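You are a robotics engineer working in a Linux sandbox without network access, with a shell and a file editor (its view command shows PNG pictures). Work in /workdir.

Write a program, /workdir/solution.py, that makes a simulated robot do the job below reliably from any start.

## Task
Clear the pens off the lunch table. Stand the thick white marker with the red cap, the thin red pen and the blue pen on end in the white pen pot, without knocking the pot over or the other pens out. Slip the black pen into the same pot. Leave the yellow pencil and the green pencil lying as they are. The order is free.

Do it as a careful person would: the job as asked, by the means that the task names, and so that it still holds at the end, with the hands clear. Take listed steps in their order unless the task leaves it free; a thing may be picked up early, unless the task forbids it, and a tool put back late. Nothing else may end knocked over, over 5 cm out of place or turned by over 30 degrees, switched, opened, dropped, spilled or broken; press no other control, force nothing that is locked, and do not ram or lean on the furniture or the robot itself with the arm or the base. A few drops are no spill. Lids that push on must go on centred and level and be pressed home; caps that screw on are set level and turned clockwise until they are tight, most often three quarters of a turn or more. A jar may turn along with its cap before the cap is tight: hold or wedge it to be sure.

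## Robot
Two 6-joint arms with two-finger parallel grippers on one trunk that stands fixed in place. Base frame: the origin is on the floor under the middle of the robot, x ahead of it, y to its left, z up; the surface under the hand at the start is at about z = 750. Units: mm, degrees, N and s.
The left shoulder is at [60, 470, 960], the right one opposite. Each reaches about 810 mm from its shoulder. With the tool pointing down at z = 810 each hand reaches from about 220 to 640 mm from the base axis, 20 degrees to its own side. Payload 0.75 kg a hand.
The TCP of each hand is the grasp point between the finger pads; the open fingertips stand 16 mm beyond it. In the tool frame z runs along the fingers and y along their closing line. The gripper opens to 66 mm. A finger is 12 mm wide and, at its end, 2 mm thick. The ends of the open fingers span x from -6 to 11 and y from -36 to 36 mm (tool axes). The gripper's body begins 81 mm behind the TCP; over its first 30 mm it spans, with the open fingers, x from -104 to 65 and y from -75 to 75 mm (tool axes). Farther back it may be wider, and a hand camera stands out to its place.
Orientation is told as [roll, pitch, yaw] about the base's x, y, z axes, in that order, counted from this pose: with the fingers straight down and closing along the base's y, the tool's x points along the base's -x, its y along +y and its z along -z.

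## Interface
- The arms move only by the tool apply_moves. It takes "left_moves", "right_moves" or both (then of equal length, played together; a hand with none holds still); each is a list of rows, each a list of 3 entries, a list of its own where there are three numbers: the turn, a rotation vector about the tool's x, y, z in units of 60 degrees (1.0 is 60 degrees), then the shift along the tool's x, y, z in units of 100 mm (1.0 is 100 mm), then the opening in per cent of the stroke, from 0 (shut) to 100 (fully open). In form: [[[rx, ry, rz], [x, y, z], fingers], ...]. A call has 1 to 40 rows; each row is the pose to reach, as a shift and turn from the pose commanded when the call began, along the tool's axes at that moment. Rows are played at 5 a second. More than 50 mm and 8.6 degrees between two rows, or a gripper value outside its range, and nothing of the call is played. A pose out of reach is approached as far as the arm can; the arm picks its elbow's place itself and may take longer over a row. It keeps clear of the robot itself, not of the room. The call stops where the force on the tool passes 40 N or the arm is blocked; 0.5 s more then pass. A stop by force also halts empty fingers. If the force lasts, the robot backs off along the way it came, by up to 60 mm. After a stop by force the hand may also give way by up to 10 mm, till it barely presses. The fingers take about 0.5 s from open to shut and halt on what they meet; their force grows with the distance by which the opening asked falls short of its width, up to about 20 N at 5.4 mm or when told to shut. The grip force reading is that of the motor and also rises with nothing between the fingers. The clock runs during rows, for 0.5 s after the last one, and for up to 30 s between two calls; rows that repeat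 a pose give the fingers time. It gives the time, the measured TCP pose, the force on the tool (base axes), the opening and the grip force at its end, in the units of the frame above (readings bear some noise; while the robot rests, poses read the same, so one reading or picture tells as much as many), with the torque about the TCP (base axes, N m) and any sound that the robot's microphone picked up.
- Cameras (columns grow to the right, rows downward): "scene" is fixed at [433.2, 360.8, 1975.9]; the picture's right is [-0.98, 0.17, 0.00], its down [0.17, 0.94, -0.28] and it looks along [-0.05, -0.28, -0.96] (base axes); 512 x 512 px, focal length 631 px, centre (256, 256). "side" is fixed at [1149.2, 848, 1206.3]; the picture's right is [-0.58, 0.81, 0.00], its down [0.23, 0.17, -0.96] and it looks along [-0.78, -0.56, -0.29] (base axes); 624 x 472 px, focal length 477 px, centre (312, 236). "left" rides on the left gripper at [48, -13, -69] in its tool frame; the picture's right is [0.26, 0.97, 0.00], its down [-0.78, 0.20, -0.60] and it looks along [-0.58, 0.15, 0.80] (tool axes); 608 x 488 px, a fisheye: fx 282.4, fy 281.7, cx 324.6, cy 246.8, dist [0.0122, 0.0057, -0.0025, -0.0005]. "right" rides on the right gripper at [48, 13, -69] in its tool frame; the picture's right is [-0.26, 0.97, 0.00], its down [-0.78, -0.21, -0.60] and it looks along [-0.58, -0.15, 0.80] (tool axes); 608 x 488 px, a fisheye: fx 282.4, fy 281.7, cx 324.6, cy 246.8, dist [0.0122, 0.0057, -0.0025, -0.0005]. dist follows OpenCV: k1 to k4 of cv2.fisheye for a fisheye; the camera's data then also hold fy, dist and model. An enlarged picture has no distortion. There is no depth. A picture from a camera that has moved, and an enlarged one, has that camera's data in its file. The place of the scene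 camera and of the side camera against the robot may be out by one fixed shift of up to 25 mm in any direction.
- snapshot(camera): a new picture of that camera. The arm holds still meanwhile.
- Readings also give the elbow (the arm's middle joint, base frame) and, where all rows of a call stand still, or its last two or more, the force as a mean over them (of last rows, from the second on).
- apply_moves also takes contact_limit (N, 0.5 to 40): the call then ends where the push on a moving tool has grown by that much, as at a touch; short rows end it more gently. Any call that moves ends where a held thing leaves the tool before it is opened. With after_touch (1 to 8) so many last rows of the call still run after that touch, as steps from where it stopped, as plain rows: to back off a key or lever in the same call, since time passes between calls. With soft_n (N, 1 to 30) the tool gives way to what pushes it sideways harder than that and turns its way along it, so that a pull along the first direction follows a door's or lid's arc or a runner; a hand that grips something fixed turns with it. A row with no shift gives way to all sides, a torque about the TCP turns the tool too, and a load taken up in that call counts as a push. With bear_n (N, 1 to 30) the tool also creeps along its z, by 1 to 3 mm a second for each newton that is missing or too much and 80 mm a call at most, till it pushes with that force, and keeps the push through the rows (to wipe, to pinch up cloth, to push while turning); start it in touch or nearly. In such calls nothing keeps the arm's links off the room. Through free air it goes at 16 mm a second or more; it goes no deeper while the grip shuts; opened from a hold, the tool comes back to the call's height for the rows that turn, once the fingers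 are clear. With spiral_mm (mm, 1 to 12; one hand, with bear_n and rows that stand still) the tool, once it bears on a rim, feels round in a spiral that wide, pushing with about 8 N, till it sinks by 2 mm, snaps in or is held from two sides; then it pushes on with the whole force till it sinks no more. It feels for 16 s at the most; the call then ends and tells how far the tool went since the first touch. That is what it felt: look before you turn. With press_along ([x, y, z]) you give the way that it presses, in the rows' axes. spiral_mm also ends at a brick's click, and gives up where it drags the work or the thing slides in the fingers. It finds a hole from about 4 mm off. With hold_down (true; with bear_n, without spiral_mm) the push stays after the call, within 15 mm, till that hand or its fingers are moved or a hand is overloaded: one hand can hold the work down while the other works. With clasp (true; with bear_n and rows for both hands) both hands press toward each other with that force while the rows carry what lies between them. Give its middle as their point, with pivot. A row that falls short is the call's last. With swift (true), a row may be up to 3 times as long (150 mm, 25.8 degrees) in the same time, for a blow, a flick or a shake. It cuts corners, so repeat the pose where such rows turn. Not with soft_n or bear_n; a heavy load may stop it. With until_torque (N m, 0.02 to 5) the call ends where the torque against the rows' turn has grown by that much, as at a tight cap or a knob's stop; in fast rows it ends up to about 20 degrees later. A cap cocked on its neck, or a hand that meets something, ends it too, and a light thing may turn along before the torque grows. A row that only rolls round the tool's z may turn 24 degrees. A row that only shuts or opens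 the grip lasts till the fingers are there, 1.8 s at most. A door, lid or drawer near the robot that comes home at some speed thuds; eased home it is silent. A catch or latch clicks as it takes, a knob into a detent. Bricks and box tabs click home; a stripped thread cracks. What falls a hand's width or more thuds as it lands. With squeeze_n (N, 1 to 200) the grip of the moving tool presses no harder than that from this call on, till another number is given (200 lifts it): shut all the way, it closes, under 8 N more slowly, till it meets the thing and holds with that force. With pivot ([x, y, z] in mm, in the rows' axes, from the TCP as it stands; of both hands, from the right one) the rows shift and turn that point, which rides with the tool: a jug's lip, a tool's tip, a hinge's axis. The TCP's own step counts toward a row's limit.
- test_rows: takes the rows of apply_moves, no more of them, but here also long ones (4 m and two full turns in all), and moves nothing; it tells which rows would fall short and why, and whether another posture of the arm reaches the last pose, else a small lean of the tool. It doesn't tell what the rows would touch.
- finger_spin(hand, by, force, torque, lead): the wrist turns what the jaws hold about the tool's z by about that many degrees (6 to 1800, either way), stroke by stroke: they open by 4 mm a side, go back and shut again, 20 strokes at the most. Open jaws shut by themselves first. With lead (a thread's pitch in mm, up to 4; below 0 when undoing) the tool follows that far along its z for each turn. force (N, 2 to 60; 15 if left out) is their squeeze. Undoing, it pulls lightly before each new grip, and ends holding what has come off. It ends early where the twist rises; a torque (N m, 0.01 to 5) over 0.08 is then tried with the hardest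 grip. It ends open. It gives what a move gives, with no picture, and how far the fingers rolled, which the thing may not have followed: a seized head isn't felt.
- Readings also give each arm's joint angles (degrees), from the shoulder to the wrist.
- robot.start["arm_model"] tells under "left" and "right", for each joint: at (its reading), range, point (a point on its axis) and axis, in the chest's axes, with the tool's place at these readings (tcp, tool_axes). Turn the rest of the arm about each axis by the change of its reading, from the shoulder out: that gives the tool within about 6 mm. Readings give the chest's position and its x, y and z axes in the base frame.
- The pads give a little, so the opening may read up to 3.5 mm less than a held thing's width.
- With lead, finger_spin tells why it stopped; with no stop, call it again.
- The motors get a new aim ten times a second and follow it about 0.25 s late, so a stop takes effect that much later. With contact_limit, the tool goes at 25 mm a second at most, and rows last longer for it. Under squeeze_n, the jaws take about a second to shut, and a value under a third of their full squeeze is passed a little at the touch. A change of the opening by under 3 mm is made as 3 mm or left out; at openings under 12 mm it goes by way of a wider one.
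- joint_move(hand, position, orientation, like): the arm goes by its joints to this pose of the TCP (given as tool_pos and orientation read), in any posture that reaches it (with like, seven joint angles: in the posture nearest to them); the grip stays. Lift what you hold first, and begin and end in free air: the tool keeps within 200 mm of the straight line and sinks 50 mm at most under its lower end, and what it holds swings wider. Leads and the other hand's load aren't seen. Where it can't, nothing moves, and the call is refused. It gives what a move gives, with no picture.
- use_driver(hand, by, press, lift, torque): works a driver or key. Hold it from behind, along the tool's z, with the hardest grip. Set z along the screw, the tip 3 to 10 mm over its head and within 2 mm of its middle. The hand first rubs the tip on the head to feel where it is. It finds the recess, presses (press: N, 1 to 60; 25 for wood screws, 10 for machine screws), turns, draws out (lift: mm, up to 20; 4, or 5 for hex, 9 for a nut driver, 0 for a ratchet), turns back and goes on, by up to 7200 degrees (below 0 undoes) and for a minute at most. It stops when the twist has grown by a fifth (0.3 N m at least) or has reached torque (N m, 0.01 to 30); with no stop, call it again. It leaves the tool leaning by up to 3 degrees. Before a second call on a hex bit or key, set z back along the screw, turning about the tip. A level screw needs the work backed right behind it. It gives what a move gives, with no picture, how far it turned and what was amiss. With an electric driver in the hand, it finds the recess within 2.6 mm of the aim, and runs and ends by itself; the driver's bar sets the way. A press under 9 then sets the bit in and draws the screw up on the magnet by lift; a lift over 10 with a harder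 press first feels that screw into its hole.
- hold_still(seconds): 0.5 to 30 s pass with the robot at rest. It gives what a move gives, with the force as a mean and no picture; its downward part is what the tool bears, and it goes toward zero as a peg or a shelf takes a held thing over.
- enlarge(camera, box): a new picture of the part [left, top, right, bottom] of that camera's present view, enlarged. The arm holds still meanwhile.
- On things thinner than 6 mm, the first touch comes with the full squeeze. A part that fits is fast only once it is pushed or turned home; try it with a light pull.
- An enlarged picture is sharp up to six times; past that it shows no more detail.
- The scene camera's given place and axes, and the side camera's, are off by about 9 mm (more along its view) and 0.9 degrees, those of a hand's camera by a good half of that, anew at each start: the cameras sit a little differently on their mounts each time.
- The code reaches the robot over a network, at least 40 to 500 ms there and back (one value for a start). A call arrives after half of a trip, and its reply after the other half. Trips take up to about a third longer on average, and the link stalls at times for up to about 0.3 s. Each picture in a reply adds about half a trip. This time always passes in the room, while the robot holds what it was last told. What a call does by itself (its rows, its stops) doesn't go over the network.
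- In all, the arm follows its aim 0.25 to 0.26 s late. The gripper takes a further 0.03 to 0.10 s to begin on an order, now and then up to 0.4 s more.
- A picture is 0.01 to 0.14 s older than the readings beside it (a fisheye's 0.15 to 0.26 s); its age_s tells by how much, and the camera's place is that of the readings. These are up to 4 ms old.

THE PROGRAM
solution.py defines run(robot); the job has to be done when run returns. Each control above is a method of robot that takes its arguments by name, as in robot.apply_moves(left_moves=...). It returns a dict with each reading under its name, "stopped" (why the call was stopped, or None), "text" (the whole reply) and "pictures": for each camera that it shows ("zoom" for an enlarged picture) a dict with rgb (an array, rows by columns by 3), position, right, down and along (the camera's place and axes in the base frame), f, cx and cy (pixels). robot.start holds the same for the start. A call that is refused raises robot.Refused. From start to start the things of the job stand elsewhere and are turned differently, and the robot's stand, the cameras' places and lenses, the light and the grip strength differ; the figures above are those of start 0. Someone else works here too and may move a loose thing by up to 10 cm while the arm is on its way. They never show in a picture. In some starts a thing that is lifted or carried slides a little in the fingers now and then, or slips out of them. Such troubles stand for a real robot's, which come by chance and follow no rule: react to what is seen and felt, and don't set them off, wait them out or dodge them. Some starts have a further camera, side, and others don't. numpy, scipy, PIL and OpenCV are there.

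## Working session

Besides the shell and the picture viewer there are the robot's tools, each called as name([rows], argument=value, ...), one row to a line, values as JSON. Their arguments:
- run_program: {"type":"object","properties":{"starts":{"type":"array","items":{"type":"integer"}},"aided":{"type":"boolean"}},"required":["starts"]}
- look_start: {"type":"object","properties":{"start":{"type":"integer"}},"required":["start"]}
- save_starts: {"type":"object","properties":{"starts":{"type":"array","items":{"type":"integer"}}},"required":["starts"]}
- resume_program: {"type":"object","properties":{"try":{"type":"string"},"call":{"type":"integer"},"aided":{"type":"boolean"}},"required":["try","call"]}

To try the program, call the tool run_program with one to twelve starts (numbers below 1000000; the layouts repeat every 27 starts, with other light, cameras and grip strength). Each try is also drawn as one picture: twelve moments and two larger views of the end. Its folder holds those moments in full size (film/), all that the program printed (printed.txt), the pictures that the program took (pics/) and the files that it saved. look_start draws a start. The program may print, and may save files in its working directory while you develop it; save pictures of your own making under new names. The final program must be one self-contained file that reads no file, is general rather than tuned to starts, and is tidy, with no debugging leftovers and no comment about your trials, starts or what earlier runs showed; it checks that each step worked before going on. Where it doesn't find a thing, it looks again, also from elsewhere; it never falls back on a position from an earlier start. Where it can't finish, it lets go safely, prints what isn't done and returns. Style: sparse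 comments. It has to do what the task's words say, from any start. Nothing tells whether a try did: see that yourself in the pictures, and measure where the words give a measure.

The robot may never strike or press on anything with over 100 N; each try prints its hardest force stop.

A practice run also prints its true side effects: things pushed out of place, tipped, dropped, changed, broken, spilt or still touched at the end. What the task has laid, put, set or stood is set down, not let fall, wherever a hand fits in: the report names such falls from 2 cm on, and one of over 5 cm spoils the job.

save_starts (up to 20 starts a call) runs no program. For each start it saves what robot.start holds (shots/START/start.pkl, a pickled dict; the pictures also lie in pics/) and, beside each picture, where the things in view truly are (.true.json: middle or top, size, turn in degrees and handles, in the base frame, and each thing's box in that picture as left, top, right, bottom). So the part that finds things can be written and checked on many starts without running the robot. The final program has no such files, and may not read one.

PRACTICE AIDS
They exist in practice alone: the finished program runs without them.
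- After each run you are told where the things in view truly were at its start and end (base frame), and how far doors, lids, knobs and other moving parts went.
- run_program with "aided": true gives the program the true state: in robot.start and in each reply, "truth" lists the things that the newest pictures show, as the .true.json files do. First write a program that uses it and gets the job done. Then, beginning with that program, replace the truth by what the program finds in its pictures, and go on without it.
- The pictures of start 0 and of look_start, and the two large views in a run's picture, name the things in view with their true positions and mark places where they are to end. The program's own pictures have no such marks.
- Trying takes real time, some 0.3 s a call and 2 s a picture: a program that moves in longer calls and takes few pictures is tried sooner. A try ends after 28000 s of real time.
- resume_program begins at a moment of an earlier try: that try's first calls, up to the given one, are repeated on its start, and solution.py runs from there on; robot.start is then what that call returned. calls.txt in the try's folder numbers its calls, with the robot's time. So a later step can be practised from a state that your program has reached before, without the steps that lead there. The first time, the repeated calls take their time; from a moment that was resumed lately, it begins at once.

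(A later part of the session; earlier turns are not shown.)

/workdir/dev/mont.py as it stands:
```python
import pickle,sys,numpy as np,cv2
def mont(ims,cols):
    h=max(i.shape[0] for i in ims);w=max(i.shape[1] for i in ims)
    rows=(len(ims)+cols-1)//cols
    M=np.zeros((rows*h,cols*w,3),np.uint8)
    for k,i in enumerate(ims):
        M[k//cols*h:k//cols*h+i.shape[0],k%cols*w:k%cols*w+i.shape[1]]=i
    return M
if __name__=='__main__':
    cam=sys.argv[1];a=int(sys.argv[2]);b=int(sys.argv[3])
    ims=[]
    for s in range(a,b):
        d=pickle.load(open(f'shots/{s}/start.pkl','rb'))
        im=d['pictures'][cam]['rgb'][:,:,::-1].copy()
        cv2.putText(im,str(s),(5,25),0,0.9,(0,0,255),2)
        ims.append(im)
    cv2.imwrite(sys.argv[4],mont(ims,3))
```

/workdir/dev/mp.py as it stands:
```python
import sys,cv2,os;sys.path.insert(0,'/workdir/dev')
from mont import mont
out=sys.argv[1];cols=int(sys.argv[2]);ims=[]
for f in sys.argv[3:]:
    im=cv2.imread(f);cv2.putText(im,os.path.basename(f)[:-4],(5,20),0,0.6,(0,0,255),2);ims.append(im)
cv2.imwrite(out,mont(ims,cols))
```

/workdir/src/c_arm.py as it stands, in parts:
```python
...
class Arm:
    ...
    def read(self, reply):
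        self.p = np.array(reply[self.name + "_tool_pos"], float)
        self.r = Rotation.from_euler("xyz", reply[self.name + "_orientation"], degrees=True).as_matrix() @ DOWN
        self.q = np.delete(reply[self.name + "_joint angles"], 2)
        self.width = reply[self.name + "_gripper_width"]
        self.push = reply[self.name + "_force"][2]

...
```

```bash
cd /workdir; cat src/d_plan.py; cat dev/plantest.py; cat dev/kin.py
```

```text
Grasp = namedtuple("Grasp", "cost arm p r grip style")
Insertion = namedtuple("Insertion", "cost r entry foot")
HOVER, ENTRY_HEIGHT, LEAN = 120.0, 45.0, 10.0


def grasp_pose(name, rod, style):
    """Pose and grip that take a lying pen at a distance from rod[0], with the fingertips on the table."""
    distance, tilt, roll, flip = style
    pen, way = PENS[name], unit(rod[1] - rod[0])
    r = rot("z", bearing(way)) @ rot("x", roll) @ rot("y", -tilt) @ DOWN @ rot("z", 180 * flip)
    depth = pen.radius * (1 - abs(np.sin(np.radians(roll)))) / np.cos(np.radians(roll))
    depth = (depth - FINGER_HALF * abs(np.sin(np.radians(tilt)))) / np.cos(np.radians(tilt))
    point = np.array([0, 0, FINGER_END - depth])
    return rod[0] + distance * way - r @ point, r, Grip(name, point, r.T @ way, pen.length - distance)


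def upright(down, azimuth, lean):
    """Tool axes that point a held pen down, its top leaning away from the hand."""
    tilt = np.degrees(np.arctan2(down[2], -down[0]))
    return rot("z", azimuth) @ rot("y", tilt + lean - 90) @ rot("z", 180) @ DOWN


class World:
    """What is known about the table, in the base frame, and the plans that follow from it."""

    def __init__(self):
        self.pot = None
        self.lying = {}
        self.potted = {}
        self.room = None

    def clearance(self, spheres, skip=None, on_table=False):
        p, radius = spheres[:, :3], spheres[:, 3]
        gaps = [box_distance(norm(p[:, :2] - self.pot[:2]) - POT_R, p[:, 2] - POT_RIM),
                box_distance(p[:, 0] - SHELF[0], np.abs(p[:, 1]) - SHELF[1], p[:, 2] - SHELF[2]) - 10]
        gaps += [rod_distance(p, rod) - PENS[name].radius
                 for name, rod in {**self.lying, **self.potted}.items() if name != skip]
        floor = p[:, 2] - TABLE
        if on_table:
            floor[:8] = np.inf
        return (np.min(gaps + [floor], axis=0) - radius).min()

    def grasps(self, arm, name, rod, styles):
        """Feasible grasps of a lying pen, best first."""
        found = []
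        for style in styles:
            p, r, grip = grasp_pose(name, rod, style)
            postures = [arm.solve(p + h * UP, r) for h in (-6, 50, HOVER)]
            if any(q is None for q in postures):
                continue
            gap = min(self.clearance(arm.body(q, PENS[name].opening), name, True) for q in postures[:2])
            if gap > 10:
                _, tilt, roll, flip = style
                cost = abs(tilt - 20) / 10 + (roll / 8) ** 2 + flip + max(0, 30 - gap) / 4
                found.append(Grasp(cost + max(0, 45 - postures[0][2]) / 10, arm, p, r, grip, style))
        return sorted(found, key=lambda g: g.cost)

    def end_grasps(self, arm, name, rod):
        """Grasps near an end, from which the pen can go straight into the pot."""
        styles = list(product([PENS[name].hold], (20, 10, 27, 0), (0, -8, 8, -15, 15, -22, 22), [0]))
        ends = [rod, rod[::-1]] if name == "marker" else [rod]
        found = sorted((g for end in ends for g in self.grasps(arm, name, end, styles)), key=lambda g: g.cost)
        fits = {}
        for g in found:
            if g.style[1] not in fits:
                fits[g.style[1]] = bool(self.approaches(arm, g.grip))
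        return [g for g in found if fits[g.style[1]]]

    def middle_grasps(self, arm, name, rod):
        """Grasps for shifting a pen; they keep off its clip."""
        styles = product((55, 35), (10, 20, 0, -10, -20, 30, -30), (0, -8, 8, -15, 15, -22, 22, -28, 28), (0, 1))
        return self.grasps(arm, name, rod, [s for s in styles if s[1] * (1 - 2 * s[3]) >= -20])

    def approaches(self, arm, grip):
        """Tool axes, with a cost, in which the arm can lower a held pen anywhere into the pot."""
        found = []
        outward = bearing(self.pot - arm.shoulder)
        for swing, lean in product((-95, -80, -65, -50, -35, -22, 22, 35, 50, 65, 80, 95), (LEAN, 4)):
            r = upright(grip.down, outward + swing, lean)
            offset = r @ (grip.point + grip.length * grip.down) - 20 * heading(outward)
            postures = [arm.solve(self.pot + (z - TABLE) * UP - offset, r)
                        for z in (POT_FLOOR - 5, POT_RIM, POT_RIM + ENTRY_HEIGHT + 25)]
            if any(q is None for q in postures):
                continue
            spheres = arm.body(postures[0], 20)
            shelf = box_distance(spheres[:, 0] - SHELF[0] - 40, spheres[:, 2] - SHELF[2]) - spheres[:, 3]
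            if shelf.min() > 15:
                found.append((max(0, 40 - min(q[4] for q in postures)) / 8 + abs(swing) / 40 + (LEAN - lean) / 3, r))
        return found

    def insertion(self, arm, grip, axes=None):
        """The line into the pot that keeps farthest from its wall and from the pens already in it."""
        radius, best = PENS[grip.name].radius, None
        grid = np.array(list(product(np.arange(-24, 25, 3.0), repeat=2)))
        hand = hand_spheres(2 * radius + 12)[:12]
        for cost, r in [(0, axes)] if axes is not None else self.approaches(arm, grip):
            down = r @ grip.down
            entry = self.pot + np.c_[grid, np.full(len(grid), POT_RIM - TABLE)]
            foot = entry + down * (POT_RIM - POT_FLOOR) / -down[2]
            line = along(np.stack([entry - down * 45, foot], axis=1), 15)
            entry_gap = POT_INNER - radius - norm(grid)
            foot_gap = POT_INNER - radius - norm(foot[:, :2] - self.pot[:2])
            costs = cost + (np.maximum(0, 30 - entry_gap) / 8) ** 2 + (np.maximum(0, 15 - foot_gap) / 5) ** 2
            fingers = (foot - down * grip.length)[:, None] + (hand[:, :3] - grip.point) @ r.T
            weight = np.interp(line[..., 2], [POT_FLOOR, POT_RIM], [0.4, 1])
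            for name, rod in self.potted.items():
                gap = rod_distance(line, rod) - radius - PENS[name].radius
                costs += (weight * (np.maximum(0, 12 - gap) / 4) ** 2).max(axis=1)
                gap = rod_distance(fingers, rod) - hand[:, 3] - PENS[name].radius
                costs += (np.maximum(0, 15 - gap.min(axis=1)) / 4) ** 2
            k = costs.argmin()
            if best is None or costs[k] < best.cost:
                best = Insertion(costs[k], r, entry[k] - self.pot, foot[k] - self.pot)
        return best

    def relay(self, grasp, arms):
        """A free place and the pose to lay a pen down there, so that an arm can take it by its end."""
        name, carrier = grasp.grip.name, grasp.arm
        pen = PENS[name]
        style = (grasp.style[0], grasp.style[1], 0, grasp.style[3])
        options = []
        for x, y, taker, swing in product(range(300, 621, 25), range(-250, 251, 25), arms, (0, -35, 35, -70, 70)):
            middle = np.array([x, y, TABLE + pen.radius])
            way = heading(bearing(middle - taker.shoulder) + swing)
            rod = middle + np.outer([-0.5, 0.5], way) * pen.length
            points = along(rod, 5)
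            room = self.room(points).min()
            pot = norm(points[:, :2] - self.pot[:2]).min()
            if room > 35 and pot > 110:
                reach = max(norm(middle - taker.shoulder) - 580, norm(middle - carrier.shoulder) - 540, 0)
                cost = max(0, 70 - room) / 10 + max(0, 170 - pot) / 20 + abs(swing) / 50 + reach / 30
                options.append((cost + norm(middle - grasp.p) / 300, len(options), taker, rod))
        able = {arm: bool(self.approaches(arm, grasp_pose(name, self.lying[name], (pen.hold, 20, 0, 0))[2]))
                for arm in arms}
        for _, _, taker, rod in [o for o in sorted(options) if able[o[2]]][:400]:
            laid = self.grasps(carrier, name, rod, [style])
            if laid and self.grasps(taker, name, rod, [(pen.hold, 20, 0, 0)]):
                return laid[0]
        return None


import sys,pickle,time,types,numpy as np
sys.path.insert(0,'dev');import kin
src=''.join(open(f'src/{f}.py').read() for f in('a_geom','b_pens','c_arm','d_plan'));exec(src)
for s in range(27):
    st=pickle.load(open(f'shots/{s}/start.pkl','rb'));rb=types.SimpleNamespace(start=st)
    arms=[Arm(rb,'left'),Arm(rb,'right')];w=World();T=kin.truth(s)
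    w.pot=np.array([t for t in T if t['name']=='pen pot'][0]['centre']);w.pot[2]=750
    P=[t for t in T if t['name']=='marker pen']+sorted([t for t in T if t['name']=='pen'],key=lambda t:-t['centre'][1])
    for n,t in zip(('marker','red','black','blue'),P):
        w.lying[n]=np.array(t['centre'])+np.outer([.5,-.5],heading(t['yaw']))*PENS[n].length
    o=f'{s:2d} ap {[len(w.approaches(a,grasp_pose("red",w.lying["red"],(27,20,0,0))[2])) for a in arms]}';t0=time.time()
    for n,rod in w.lying.items():
        w.room=lambda p:np.min([rod_distance(p,r) for m,r in w.lying.items() if m!=n],0)
        g=sorted([g for a in arms for g in w.end_grasps(a,n,rod)],key=lambda g:g.cost)
        if g: o+=f' | {g[0].arm.name[0]} {g[0].style[1:3]} {g[0].cost:.1f}'
        else:
            g=sorted([g for a in arms for g in w.middle_grasps(a,n,rod)],key=lambda g:g.cost)
            o+=f' | RELAY {g[0].arm.name[0]} {g[0].style} {g[0].cost:.1f} {"ok" if w.relay(g[0],arms) else "NOSPOT"}' if g else ' | NONE'
    print(o,round(time.time()-t0,1))
import numpy as np, json, glob, pickle
from scipy.spatial.transform import Rotation as Ro
def rz(a):
    c,s=np.cos(np.radians(a)),np.sin(np.radians(a));return np.array([[c,-s,0],[s,c,0],[0,0,1.]])
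def ry(a):
    c,s=np.cos(np.radians(a)),np.sin(np.radians(a));return np.array([[c,0,s],[0,1.,0],[-s,0,c]])
def rx(a):
    c,s=np.cos(np.radians(a)),np.sin(np.radians(a));return np.array([[1.,0,0],[0,c,-s],[0,s,c]])
SH={'left':np.array([60,470,960.]),'right':np.array([60,-470,960.])}
SG={'left':-1,'right':1}
LO=np.array([-175,-104,2,-175,-105,-175]);HI=np.array([175,70,178,175,126,175])
U=np.array([59.55,0,300]);L1=np.linalg.norm(U);A1=np.degrees(np.arctan2(59.55,300));L2=300;L3=199.7
def fk(h,q):
    s=SG[h];R=rz(s*q[0])@ry(q[1]);e=SH[h]+R@U;R=R@ry(q[2]);w=e+R[:,2]*L2
    R=R@rz(s*q[3])@ry(q[4])@rz(s*q[5]);return w+R[:,2]*L3,R,e,w
def ik(h,p,R):
    s=SG[h];w=p-R[:,2]*L3-SH[h];D=np.linalg.norm(w)
    if D>=L1+L2: return []
    q1=np.degrees(np.arctan2(w[1],w[0]));el=np.degrees(np.arctan2(np.hypot(w[0],w[1]),w[2]))
    b=np.degrees(np.arccos((D*D-L1*L1-L2*L2)/(2*L1*L2)));a=np.degrees(np.arccos((D*D+L1*L1-L2*L2)/(2*L1*D)))
    q2=el-a-A1;q3=b+A1
    M=(rz(q1)@ry(q2+q3)).T@R;out=[]
    for g in(1,-1):
        q5=g*np.degrees(np.arccos(np.clip(M[2,2],-1,1)));q4=np.degrees(np.arctan2(g*M[1,2],g*M[0,2]));q6=np.degrees(np.arctan2(g*M[2,1],-g*M[2,0]))
        q=np.array([s*q1,q2,q3,s*q4,q5,s*q6])
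        if (q>=LO).all() and (q<=HI).all(): out.append(q)
    return out
def truth(s):
    T={}
    for f in glob.glob(f'/workdir/shots/{s}/pics/*.true.json'):
        for t in json.load(open(f))['things']:
            if 'centre' in t: T[(t['name'],tuple(t['centre']))]=t
    return list(T.values())
```

```bash
cd /workdir; cat solution.py; cat dev/exphead.py | head -80; ls runs/007_start0 runs/007_start0/pics | head -60; python dev/plantest.py
```

```text
import numpy as np, pickle, time
from scipy.spatial.transform import Rotation as Ro
np.set_printoptions(precision=1,suppress=True,linewidth=200)
R0=np.diag([-1,1,-1.])
def rz(a):
    c,s=np.cos(np.radians(a)),np.sin(np.radians(a));return np.array([[c,-s,0],[s,c,0],[0,0,1.]])
def ry(a):
    c,s=np.cos(np.radians(a)),np.sin(np.radians(a));return np.array([[c,0,s],[0,1.,0],[-s,0,c]])
def rx(a):
    c,s=np.cos(np.radians(a)),np.sin(np.radians(a));return np.array([[1.,0,0],[0,c,-s],[0,s,c]])
SH={'left':np.array([60,470,960.]),'right':np.array([60,-470,960.])}
SG={'left':-1,'right':1}
LO=np.array([-175,-104,2,-175,-105,-175]);HI=np.array([175,70,178,175,126,175])
U=np.array([59.55,0,300]);L1=np.linalg.norm(U);A1=np.degrees(np.arctan2(59.55,300));L2=300;L3=199.7
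def fk(h,q):
    s=SG[h];R=rz(s*q[0])@ry(q[1]);e=SH[h]+R@U;R=R@ry(q[2]);w=e+R[:,2]*L2
    R=R@rz(s*q[3])@ry(q[4])@rz(s*q[5]);return w+R[:,2]*L3,R,e,w
def ik(h,p,R):
    s=SG[h];w=p-R[:,2]*L3-SH[h];D=np.linalg.norm(w)
    if D>=L1+L2: return []
    q1=np.degrees(np.arctan2(w[1],w[0]));el=np.degrees(np.arctan2(np.hypot(w[0],w[1]),w[2]))
    b=np.degrees(np.arccos((D*D-L1*L1-L2*L2)/(2*L1*L2)));a=np.degrees(np.arccos((D*D+L1*L1-L2*L2)/(2*L1*D)))
    q2=el-a-A1;q3=b+A1
    M=(rz(q1)@ry(q2+q3)).T@R;out=[]
    for g in(1,-1):
        q5=g*np.degrees(np.arccos(np.clip(M[2,2],-1,1)));q4=np.degrees(np.arctan2(g*M[1,2],g*M[0,2]));q6=np.degrees(np.arctan2(g*M[2,1],-g*M[2,0]))
        q=np.array([s*q1,q2,q3,s*q4,q5,s*q6])
        if (q>=LO).all() and (q<=HI).all(): out.append(q)
    return out
def tool(az,tilt,roll=0):
    """fingers lean toward azimuth az by tilt; tool -x toward az when tilt=0 (variant B grasp)"""
    return rz(az)@rx(roll)@ry(-tilt)@R0
class Arm:
    def __init__(s,robot,h,log):
        s.r=robot;s.h=h;s.log=log;s.g=100;s.read(robot.start);s.cp=s.p.copy();s.cR=s.R.copy()
    def read(s,r):
        h=s.h;s.p=np.array(r[h+'_tool_pos']);s.R=Ro.from_euler('xyz',r[h+'_orientation'],degrees=True).as_matrix()@R0
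        s.q=np.delete(r[h+'_joint angles'],2);s.f=np.array(r[h+'_force']);s.w=r[h+'_gripper_width'];s.last=r
    def show(s,tag,r):
        s.read(r);qc=ik(s.h,s.cp,s.cR);qc=min(qc,key=lambda q:abs(q-s.q).sum()) if qc else s.q*np.nan
        print(f"{tag:8s} t{r['t']} cmd{s.cp} err{s.p-s.cp} dq{s.q-qc} F{s.f} w{s.w} gf{r[s.h+'_gripper_force']} q{s.q.round()} {r['stopped'] or ''}")
        s.log.append(dict(tag=tag,h=s.h,cp=s.cp.copy(),cR=s.cR.copy(),qc=qc,r=r))
    def jm(s,p,R,q=None):
        if q is None: q=max(ik(s.h,np.array(p,float),R),key=lambda q:q[4])
        r=s.r.joint_move(hand=s.h,position=[float(x) for x in p],orientation=Ro.from_matrix(R@R0).as_euler('xyz',degrees=True).tolist(),like=np.insert(q,2,0).tolist())
        s.cp=np.array(p,float);s.cR=R;s.show('jm',r)
    def mv(s,p,R=None,g=None,step=25,hold=0,tag='mv',**k):
        p=np.array(p,float);R=s.cR if R is None else R
        if g is not None:s.g=g
        rv=Ro.from_matrix(s.cR.T@R).as_rotvec(degrees=True);d=s.cR.T@(p-s.cp)
        n=int(max(1,np.ceil(np.linalg.norm(d)/step),np.ceil(np.linalg.norm(rv)/7)))
        rows=[[(rv*min(1,i/n)/60).tolist(),(d*min(1,i/n)/100).tolist(),s.g] for i in range(1,n+1+hold)]
        r=s.r.apply_moves(**{s.h+'_moves':rows},**k);s.cp=p;s.cR=R;s.show(tag,r)
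        if r['stopped'] and 'now the measured' in r['stopped']: s.cp=s.p.copy();s.cR=s.R.copy()
        return r
    def snap(s,c=None):
        r=s.r.snapshot(camera=c or s.h);s.log.append(dict(tag='snap',h=c or s.h,r=r,last=s.last));return r
def run(robot):
    log=[];L=Arm(robot,'left',log);Rr=Arm(robot,'right',log)
    try:
        L.jm([250,470,1050],R0)
        T=robot.start['truth']
        pen=min([t for t in T if t['name']=='pen'],key=lambda t:t['centre'][1])
        A=Rr
        def now():
            T=A.snap().get('truth');return min([t for t in T if t['name']=='pen'],key=lambda t:np.linalg.norm(np.array(t['centre'])-pen['centre']))
        for al,sq,off in[(20,200,48),(0,200,48),(20,10,48),(30,200,48),(30,10,48),(10,200,48),(20,200,-40),(20,10,-40),(30,200,-40),(20,200,48)]:
            c=np.array(pen['centre']);az=pen['yaw']
            if rz(az)[:,0]@(c-SH['right'])<0: az+=180
            u=rz(az)[:,0];R=tool(az,al);g=c-u*off;g[2]=755;tcp=g-R[:,2]*12-R[:,0]*3
            if not ik('right',tcp+[0,0,70],R): print('RES unreachable');continue
            A.jm(tcp+[0,0,70],R);A.mv(tcp+[0,0,14],g=55)
            A.mv(A.cp+[0,0,-28],step=2,contact_limit=4,tag='touch');zt=A.p[2]
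            A.mv(A.cp,g=0,squeeze_n=sq,tag='shut');w=A.w;gf=A.last['right_gripper_force']
            r=A.mv(A.cp+[0,0,50],step=10,tag='lift');p2=now()
            print('RES',al,sq,off,'tipend' if abs((az-pen['yaw'])%360)>90 else 'clipend','zt',round(zt-tcp[2],1),'w',w,A.w,'gf',gf,'lost' if r['stopped'] else 'ok',p2['foot_top_z'],pen['tilt'],p2['tilt'])
            A.mv([A.cp[0],A.cp[1],zt+2],step=10);A.mv(A.cp,g=55);A.mv(A.cp+[0,0,60]);pen=now()
        if 'side' in robot.start['pictures']:
            sc=robot.start['pictures']['side'];A=L;Rr.jm([250,-470,1050],R0)
            p=np.array([420,150,980.]);v=sc['position']-p;az=np.degrees(np.arctan2(v[1],v[0]));el=np.degrees(np.arcsin(v[2]/np.linalg.norm(v)))
            for R in (rz(az)@ry(-el)@rz(-90)@R0,rz(az)@ry(-el)@R0):
                L.jm(p,R);L.mv(L.cp,g=15)
                d=p+[0,0,70]-sc['position'];uu=np.array([sc['cx']+sc['f']*(d@sc['right'])/(d@sc['along']),sc['cy']+sc['f']*(d@sc['down'])/(d@sc['along'])]);w=sc['f']*140/np.linalg.norm(d)
                r=robot.enlarge(camera='side',box=[int(uu[0]-w),int(uu[1]-w),int(uu[0]+w),int(uu[1]+w)]);log.append(dict(tag='shape',r=r,last=L.last))
    finally:
        pickle.dump(log,open('log.pkl','wb'))
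import numpy as np, pickle, time
from scipy.spatial.transform import Rotation as Ro
np.set_printoptions(precision=1,suppress=True,linewidth=200)
R0=np.diag([-1,1,-1.])
def rz(a):
    c,s=np.cos(np.radians(a)),np.sin(np.radians(a));return np.array([[c,-s,0],[s,c,0],[0,0,1.]])
def ry(a):
    c,s=np.cos(np.radians(a)),np.sin(np.radians(a));return np.array([[c,0,s],[0,1.,0],[-s,0,c]])
def rx(a):
    c,s=np.cos(np.radians(a)),np.sin(np.radians(a));return np.array([[1.,0,0],[0,c,-s],[0,s,c]])
SH={'left':np.array([60,470,960.]),'right':np.array([60,-470,960.])}
SG={'left':-1,'right':1}
LO=np.array([-175,-104,2,-175,-105,-175]);HI=np.array([175,70,178,175,126,175])
U=np.array([59.55,0,300]);L1=np.linalg.norm(U);A1=np.degrees(np.arctan2(59.55,300));L2=300;L3=199.7
def fk(h,q):
    s=SG[h];R=rz(s*q[0])@ry(q[1]);e=SH[h]+R@U;R=R@ry(q[2]);w=e+R[:,2]*L2
    R=R@rz(s*q[3])@ry(q[4])@rz(s*q[5]);return w+R[:,2]*L3,R,e,w
def ik(h,p,R):
    s=SG[h];w=p-R[:,2]*L3-SH[h];D=np.linalg.norm(w)
    if D>=L1+L2: return []
    q1=np.degrees(np.arctan2(w[1],w[0]));el=np.degrees(np.arctan2(np.hypot(w[0],w[1]),w[2]))
    b=np.degrees(np.arccos((D*D-L1*L1-L2*L2)/(2*L1*L2)));a=np.degrees(np.arccos((D*D+L1*L1-L2*L2)/(2*L1*D)))
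    q2=el-a-A1;q3=b+A1
    M=(rz(q1)@ry(q2+q3)).T@R;out=[]
    for g in(1,-1):
        q5=g*np.degrees(np.arccos(np.clip(M[2,2],-1,1)));q4=np.degrees(np.arctan2(g*M[1,2],g*M[0,2]));q6=np.degrees(np.arctan2(g*M[2,1],-g*M[2,0]))
        q=np.array([s*q1,q2,q3,s*q4,q5,s*q6])
        if (q>=LO).all() and (q<=HI).all(): out.append(q)
    return out
def tool(az,tilt,roll=0):
    """fingers lean toward azimuth az by tilt; tool -x toward az when tilt=0 (variant B grasp)"""
    return rz(az)@rx(roll)@ry(-tilt)@R0
class Arm:
    def __init__(s,robot,h,log):
        s.r=robot;s.h=h;s.log=log;s.g=100;s.read(robot.start);s.cp=s.p.copy();s.cR=s.R.copy()
    def read(s,r):
        h=s.h;s.p=np.array(r[h+'_tool_pos']);s.R=Ro.from_euler('xyz',r[h+'_orientation'],degrees=True).as_matrix()@R0
        s.q=np.delete(r[h+'_joint angles'],2);s.f=np.array(r[h+'_force']);s.w=r[h+'_gripper_width'];s.last=r
    def show(s,tag,r):
        s.read(r);qc=ik(s.h,s.cp,s.cR);qc=min(qc,key=lambda q:abs(q-s.q).sum()) if qc else s.q*np.nan
        print(f"{tag:8s} t{r['t']} cmd{s.cp} err{s.p-s.cp} dq{s.q-qc} F{s.f} w{s.w} gf{r[s.h+'_gripper_force']} q{s.q.round()} {r['stopped'] or ''}")
        s.log.append(dict(tag=tag,h=s.h,cp=s.cp.copy(),cR=s.cR.copy(),qc=qc,r=r))
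    def jm(s,p,R,q=None):
        if q is None: q=max(ik(s.h,np.array(p,float),R),key=lambda q:q[4])
        r=s.r.joint_move(hand=s.h,position=[float(x) for x in p],orientation=Ro.from_matrix(R@R0).as_euler('xyz',degrees=True).tolist(),like=np.insert(q,2,0).tolist())
        s.cp=np.array(p,float);s.cR=R;s.show('jm',r)
    def mv(s,p,R=None,g=None,step=25,hold=0,tag='mv',**k):
        p=np.array(p,float);R=s.cR if R is None else R
        if g is not None:s.g=g
        rv=Ro.from_matrix(s.cR.T@R).as_rotvec(degrees=True);d=s.cR.T@(p-s.cp)
        n=int(max(1,np.ceil(np.linalg.norm(d)/step),np.ceil(np.linalg.norm(rv)/7)))
        rows=[[(rv*min(1,i/n)/60).tolist(),(d*min(1,i/n)/100).tolist(),s.g] for i in range(1,n+1+hold)]
        r=s.r.apply_moves(**{s.h+'_moves':rows},**k);s.cp=p;s.cR=R;s.show(tag,r)
        if r['stopped'] and 'now the measured' in r['stopped']: s.cp=s.p.copy();s.cR=s.R.copy()
        return r
    def snap(s,c=None):
        r=s.r.snapshot(camera=c or s.h);s.log.append(dict(tag='snap',h=c or s.h,r=r,last=s.last));return r
runs/007_start0:
calls.txt
film
film.png
log.pkl
pics
printed.txt
solution.py

runs/007_start0/pics:
000_left.json
000_left.png
000_right.json
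000_right.png
000_scene.json
000_scene.png
000_side.json
000_side.png
009_right.json
009_right.png
013_right.json
013_right.png
021_right.json
021_right.png
025_right.json
025_right.png
033_right.json
033_right.png
038_right.json
038_right.png
045_right.json
045_right.png
050_right.json
050_right.png
057_right.json
057_right.png
062_right.json
062_right.png
069_right.json
069_right.png
074_right.json
074_right.png
081_right.json
081_right.png
086_right.json
086_right.png
094_right.json
094_right.png
098_right.json
098_right.png
106_right.json
106_right.png
110_right.json
110_right.png
117_right.json
117_right.png
122_right.json
122_right.png
127_zoom.json
127_zoom.png
 0 ap [11, 7] | l (20, 0) 0.0 | RELAY l (55, 0, 0, 1) 3.0 ok | RELAY r (55, -30, 8, 1) 7.0 ok | r (20, 0) 0.0 0.5
 1 ap [20, 12] | l (20, 0) 0.0 | l (20, 0) 0.0 | r (20, 0) 0.0 | r (0, -15) 9.3 0.1
 2 ap [8, 0] | l (20, 0) 0.0 | l (0, 0) 2.0 | NONE | RELAY r (55, 20, 0, 0) 0.0 ok 0.4
 3 ap [6, 2] | l (10, 0) 1.0 | l (20, 0) 0.0 | r (20, 0) 0.0 | r (20, 0) 0.0 0.1
 4 ap [20, 0] | l (20, 0) 0.0 | l (10, -22) 10.9 | RELAY r (55, -30, -8, 1) 7.5 ok | l (10, 0) 1.0 0.4
 5 ap [6, 0] | l (20, 0) 0.0 | l (20, 0) 0.0 | r (10, 0) 1.0 | r (10, 0) 1.0 0.1
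 6 ap [12, 6] | l (20, 0) 0.0 | NONE | r (20, 0) 0.0 | r (27, 0) 0.7 0.1
 7 ap [12, 10] | l (27, 0) 0.7 | l (0, 15) 5.5 | r (20, 0) 0.0 | r (10, 0) 1.0 0.1
 8 ap [8, 8] | l (20, 0) 0.0 | RELAY l (55, -30, 0, 1) 6.5 ok | r (20, 0) 0.0 | r (10, 0) 1.6 0.3
 9 ap [23, 6] | l (20, 0) 0.0 | l (10, -8) 2.0 | RELAY r (55, -20, 8, 0) 5.0 ok | r (20, 0) 0.0 0.3
10 ap [8, 0] | l (20, 0) 0.0 | l (0, 0) 2.0 | NONE | RELAY r (55, 10, 0, 0) 1.0 ok 0.3
11 ap [12, 0] | l (20, 0) 0.0 | l (10, 8) 6.9 | l (20, 0) 0.0 | RELAY r (55, 20, 0, 0) 0.0 ok 0.3
12 ap [2, 6] | l (10, 0) 1.0 | r (20, 0) 0.0 | RELAY r (55, -10, 22, 0) 10.7 ok | r (20, 0) 0.0 0.3
13 ap [20, 12] | l (20, 0) 0.0 | l (0, 0) 2.1 | r (20, -22) 8.0 | r (20, 0) 0.0 0.1
14 ap [12, 8] | l (10, 0) 1.0 | l (20, 0) 1.7 | r (20, 0) 0.0 | r (20, 0) 0.0 0.1
15 ap [12, 0] | l (20, 0) 0.0 | l (20, 0) 0.0 | r (10, -8) 2.0 | r (10, 0) 1.0 0.1
16 ap [24, 0] | l (20, 0) 0.0 | l (10, -8) 3.0 | l (20, 0) 0.0 | RELAY r (55, 20, 0, 0) 0.0 ok 0.4
17 ap [6, 2] | l (20, 0) 0.0 | NONE | r (20, -8) 1.6 | r (20, 0) 0.0 0.1
18 ap [11, 9] | l (20, 0) 0.0 | RELAY l (55, 0, 8, 0) 3.0 ok | r (0, 0) 5.6 | r (0, 0) 2.0 0.3
19 ap [20, 2] | l (20, 0) 0.0 | l (27, -8) 1.7 | r (20, -15) 3.8 | r (10, -8) 2.0 0.1
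20 ap [20, 0] | l (20, 8) 1.0 | RELAY l (55, -20, 0, 1) 5.0 ok | l (10, 22) 12.9 | RELAY r (55, 10, 0, 1) 2.0 ok 0.5
21 ap [10, 16] | l (20, 0) 0.0 | NONE | r (20, 0) 0.0 | r (20, 0) 0.0 0.1
22 ap [14, 6] | l (20, 0) 0.0 | l (0, -15) 7.1 | r (0, 8) 7.1 | RELAY r (55, -20, -8, 0) 5.0 ok 0.3
23 ap [8, 8] | l (20, 8) 1.0 | l (20, 15) 6.2 | RELAY r (55, -10, -8, 0) 4.0 ok | r (20, 0) 0.0 0.3
24 ap [14, 0] | l (10, -8) 2.0 | l (20, 0) 0.7 | l (20, 0) 0.0 | RELAY r (55, 0, -8, 0) 3.0 ok 0.3
25 ap [16, 10] | l (10, 0) 1.0 | l (0, 15) 5.5 | r (0, -15) 5.5 | r (20, 0) 3.3 0.1
26 ap [12, 6] | l (20, -22) 8.1 | l (20, -8) 1.0 | RELAY r (55, -20, -22, 0) 12.0 ok | r (20, 0) 0.0 0.3
```

View /workdir/start0/pics/000_scene.png

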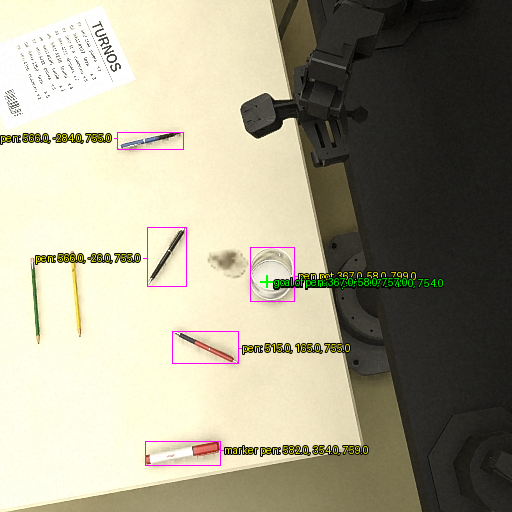

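```bash
cd /workdir; grep -h RES runs/007_start*/printed.txt; grep -h -B3 -A1 "lost" runs/007_start*/printed.txt | cut -c1-260
```

```text
RES 20 200 48 tipend zt -0.2 w 8.2 8.0 gf 19.5 ok [784.0, 796.0] 0 1
RES 0 200 48 tipend zt 3.4 w 8.2 8.2 gf 19.7 ok [784.0, 799.0] 36 36
RES 20 10 48 tipend zt -0.2 w 8.3 8.3 gf 12.4 ok [780.0, 798.0] 36 37
RES 30 200 48 tipend zt 0.6 w 8.2 8.0 gf 20.1 ok [781.0, 799.0] 54 54
RES 30 10 48 tipend zt 0.3 w 8.2 8.2 gf 12.9 ok [781.0, 799.0] 18 54
RES 10 200 48 tipend zt 8.5 w 0.0 0.0 gf 15.5 ok [746.0, 762.0] 54 54
RES 20 200 -40 tipend zt 2.8 w 8.7 8.7 gf 20.1 ok [779.0, 796.0] 54 66
RES 20 10 -40 tipend zt 2.5 w 9.4 8.8 gf 6.6 ok [778.0, 795.0] 54 60
RES 30 200 -40 tipend zt 6.6 w 7.8 7.8 gf 19.6 ok [778.0, 795.0] 36 38
RES 20 200 48 tipend zt -0.4 w 8.2 8.2 gf 19.9 ok [779.0, 796.0] 54 54
RES 20 200 48 clipend zt 5.5 w 10.4 10.4 gf 33.4 ok [781.0, 794.0] 0 7
RES 0 200 48 clipend zt 6.8 w 0.0 0.0 gf 23.5 ok [748.0, 761.0] 0 18
RES 20 10 48 clipend zt 0.5 w 12.0 11.7 gf 8.8 ok [777.0, 792.0] 18 17
RES 30 200 48 clipend zt 2.7 w 11.2 11.2 gf 33.1 ok [781.0, 797.0] 18 15
RES 30 10 48 clipend zt 1.1 w 11.7 11.7 gf 8.9 ok [777.0, 792.0] 18 17
RES 10 200 48 clipend zt -0.4 w 11.2 0.0 gf 33.2 lost [746.0, 762.0] 18 54
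RES unreachable
RES unreachable
RES 30 200 -40 clipend zt 4.6 w 8.1 8.1 gf 32.9 ok [772.0, 793.0] 54 54
RES 20 200 48 clipend zt 0.4 w 8.6 8.6 gf 32.8 ok [778.0, 797.0] 18 35
RES 20 200 48 clipend zt 1.5 w 8.5 8.5 gf 33.1 ok [784.0, 804.0] 0 50
RES 0 200 48 clipend zt -0.6 w 10.8 10.8 gf 32.8 ok [781.0, 799.0] 54 57
RES 20 10 48 clipend zt 1.7 w 11.3 11.3 gf 13.4 ok [786.0, 797.0] 179 179
RES 30 200 48 clipend zt 3.0 w 8.7 8.7 gf 33.3 ok [785.0, 808.0] 179 147
RES 30 10 48 clipend zt 2.6 w 11.3 11.0 gf 11.2 ok [782.0, 800.0] 54 58
RES 10 200 48 clipend zt 0.6 w 10.8 10.6 gf 33.0 ok [783.0, 798.0] 179 173
RES 20 200 -40 clipend zt 1.9 w 8.1 8.1 gf 33.2 ok [782.0, 800.0] 54 41
RES 20 10 -40 clipend zt 3.9 w 8.5 8.5 gf 18.9 ok [781.0, 800.0] 36 53
RES 30 200 -40 clipend zt 3.0 w 8.1 8.1 gf 32.8 ok [782.0, 800.0] 54 55
RES 20 200 48 clipend zt 1.9 w 11.0 11.0 gf 33.0 ok [781.0, 802.0] 54 44
touch    t90.6 cmd[ 560.9 -126.5  753.3] err[-2.6 -0.7 13.6] dq[ 0.2 -1.3 -0.3  0.   2.4 -0.4] F[-7.3 -6.1 -1.1] w36.9 gf0.1 q[36. 61. 46. -6. 66. 35.] stopped in row 6 (right hand): the force on the tool changed by as much as was asked; the commanded pose now
shut     t92.0 cmd[ 560.9 -126.5  753.3] err[-3.4  0.4 13.7] dq[ 0.2 -1.3 -0.2  0.4  2.4 -0.4] F[ 4.8  4.  -0.1] w11.2 gf33.2 q[36. 61. 46. -6. 66. 35.] 
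lift     t94.9 cmd[ 560.9 -126.5  803.3] err[-9.  -4.  -3.9] dq[ 0.2  0.4 -0.3  0.4  2.9 -0.4] F[-20.5 -15.1  -0.6] w0.0 gf26.1 q[36. 58. 45. -6. 71. 35.] stopped in row 5 (right hand): the held thing left the tool; the commanded pose is now the measured one
RES 10 200 48 clipend zt -0.4 w 11.2 0.0 gf 33.2 lost [746.0, 762.0] 18 54
mv       t97.4 cmd[ 551.9 -130.5  768.9] err[1.8 1.7 7.4] dq[ 0.  -0.4 -0.8  0.2  0.8 -0.4] F[-13.7  -9.1   4.2] w0.0 gf25.5 q[36. 61. 45. -6. 69. 35.] 
```

```bash
cd /workdir; df -h . | tail -1; python - <<'E'
import pickle,json
st=pickle.load(open('shots/0/start.pkl','rb'))
print(st.keys())
for k,v in st['pictures'].items(): print(k,{a:(b if a!='rgb' else b.shape) for a,b in v.items()})
print(open('shots/0/pics/000_scene.true.json').read()[:2500])
E
grep -l zoom runs/*/calls.txt; grep -h enlarge runs/*/calls.txt | head -20; ls runs/*/pics/*zoom.json
```

```text
/dev/vda        252G  1.8G   80G   3% /
dict_keys(['stopped', 'text', 't', 'left_tool_pos', 'left_orientation', 'left_force', 'left_ft_torque', 'left_gripper_width', 'left_gripper_force', 'left_joint angles', 'left_elbow', 'right_tool_pos', 'right_orientation', 'right_force', 'right_ft_torque', 'right_gripper_width', 'right_gripper_force', 'right_joint angles', 'right_elbow', 'chest position', 'chest axes', 'pictures', 'arm_model'])
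scene {'position': array([ 433.2,  360.8, 1975.9]), 'right': array([-0.9848,  0.1738,  0.    ]), 'down': array([ 0.1666,  0.944 , -0.2847]), 'along': array([-0.0495, -0.2804, -0.9586]), 'f': 630.6, 'cx': 256.0, 'cy': 256.0, 'age_s': 0.027, 'rgb': (512, 512, 3)}
right {'position': array([ 234.3,  -56.7, 1151.5]), 'right': array([ 0.2525,  0.9675, -0.0071]), 'down': array([ 0.7796, -0.1991,  0.5938]), 'along': array([ 0.5731, -0.1555, -0.8046]), 'f': 282.4, 'cx': 324.6, 'cy': 246.8, 'fy': 281.7, 'dist': array([ 0.0122,  0.0057, -0.0025, -0.0005]), 'model': 'fisheye', 'age_s': 0.207, 'rgb': (488, 608, 3)}
left {'position': array([ 253. ,  735.8, 1147.4]), 'right': array([-0.2581,  0.9659, -0.0203]), 'down': array([0.7904, 0.2231, 0.5705]), 'along': array([ 0.5556,  0.1311, -0.8211]), 'f': 282.4, 'cx': 324.6, 'cy': 246.8, 'fy': 281.7, 'dist': array([ 0.0122,  0.0057, -0.0025, -0.0005]), 'model': 'fisheye', 'age_s': 0.23, 'rgb': (488, 608, 3)}
side {'position': array([1149.2,  848. , 1206.3]), 'right': array([-0.5835,  0.8121,  0.    ]), 'down': array([ 0.2324,  0.167 , -0.9582]), 'along': array([-0.7781, -0.5591, -0.2862]), 'f': 476.6, 'cx': 312.0, 'cy': 236.0, 'age_s': 0.034, 'rgb': (472, 624, 3)}
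{"time_s": 0.0, "things": [{"name": "marker pen", "centre": [582.0, 354.0, 759.0], "size": [135.0, 20.0, 18.0], "yaw": -179.0, "tilt": 0, "foot_top_z": [750.0, 768.0], "box": [145, 441, 220, 465]}, {"name": "pot of pens", "top": [367.0, 58.0, 754.0], "size": [55.0, 55.0], "yaw": 0.0}, {"name": "pen", "centre": [515.0, 165.0, 755.0], "size": [142.0, 12.0, 10.0], "yaw": -35.0, "tilt": 0, "foot_top_z": [750.0, 760.0], "box": [172, 331, 238, 363]}, {"name": "pen", "centre": [566.0, -284.0, 755.0], "size": [142.0, 12.0, 10.0], "yaw": -175.0, "tilt": 0, "foot_top_z": [750.0, 760.0], "box": [117, 132, 183, 149]}, {"name": "pen", "centre": [566.0, -26.0, 755.0], "size": [142.0, 12.0, 10.0], "yaw": 50.0, "tilt": 0, "foot_top_z": [750.0, 760.0], "box": [147, 227, 186, 286]}, {"name": "pen pot", "centre": [367.0, 58.0, 799.0], "size": [80.0, 80.0, 98.0], "yaw": 0.0, "tilt": 0, "foot_top_z": [750.0, 848.0], "box": [250, 247, 294, 301]}]}
1 0.1 s enlarge
1 0.1 s enlarge
2 0.4 s enlarge
14 13.2 s enlarge
105 128.9 s enlarge
108 132.1 s enlarge
85 141.6 s enlarge
88 146.1 s enlarge
105 146.9 s enlarge
108 150.5 s enlarge
runs/003_start0/pics/001_zoom.json
runs/004_start0/pics/001_zoom.json
runs/004_start0/pics/002_zoom.json
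runs/004_start0/pics/016_zoom.json
runs/007_start0/pics/127_zoom.json
runs/007_start0/pics/130_zoom.json
runs/007_start22/pics/107_zoom.json
runs/007_start22/pics/110_zoom.json
runs/007_start7/pics/128_zoom.json
runs/007_start7/pics/132_zoom.json
```

```bash
cd /workdir; cat runs/004_start0/pics/016_zoom.json; echo; cat runs/004_start0/pics/002_zoom.json; echo; grep -n enlarge runs/004_start0/solution.py; python dev/mp.py dev/m0.png 3 runs/004_start0/pics/001_zoom.png runs/004_start0/pics/002_zoom.png runs/004_start0/pics/016_zoom.png
```

```text
{"position": [324.2, 205.1, 1021.9], "right": [0.9657, 0.2589, -0.0216], "down": [0.2264, -0.7979, 0.5587], "along": [0.1274, -0.5444, -0.829], "f": 581.6, "cx": 302.7, "cy": 363.4, "age_s": 0.241}
{"position": [433.2, 360.8, 1975.9], "right": [-0.9848, 0.1738, 0.0], "down": [0.1666, 0.944, -0.2847], "along": [-0.0495, -0.2804, -0.9586], "f": 2522.5, "cx": 232.0, "cy": 180.0, "age_s": 0.026}
21:        r=rec('zoom',robot.enlarge(camera='scene',box=[int(u[0]-w),int(u[1]-w),int(u[0]+w),int(u[1]+w)]))
29:    r=rec('zoom',robot.enlarge(camera='left',box=[200,100,450,350])); print(r['text'])
```

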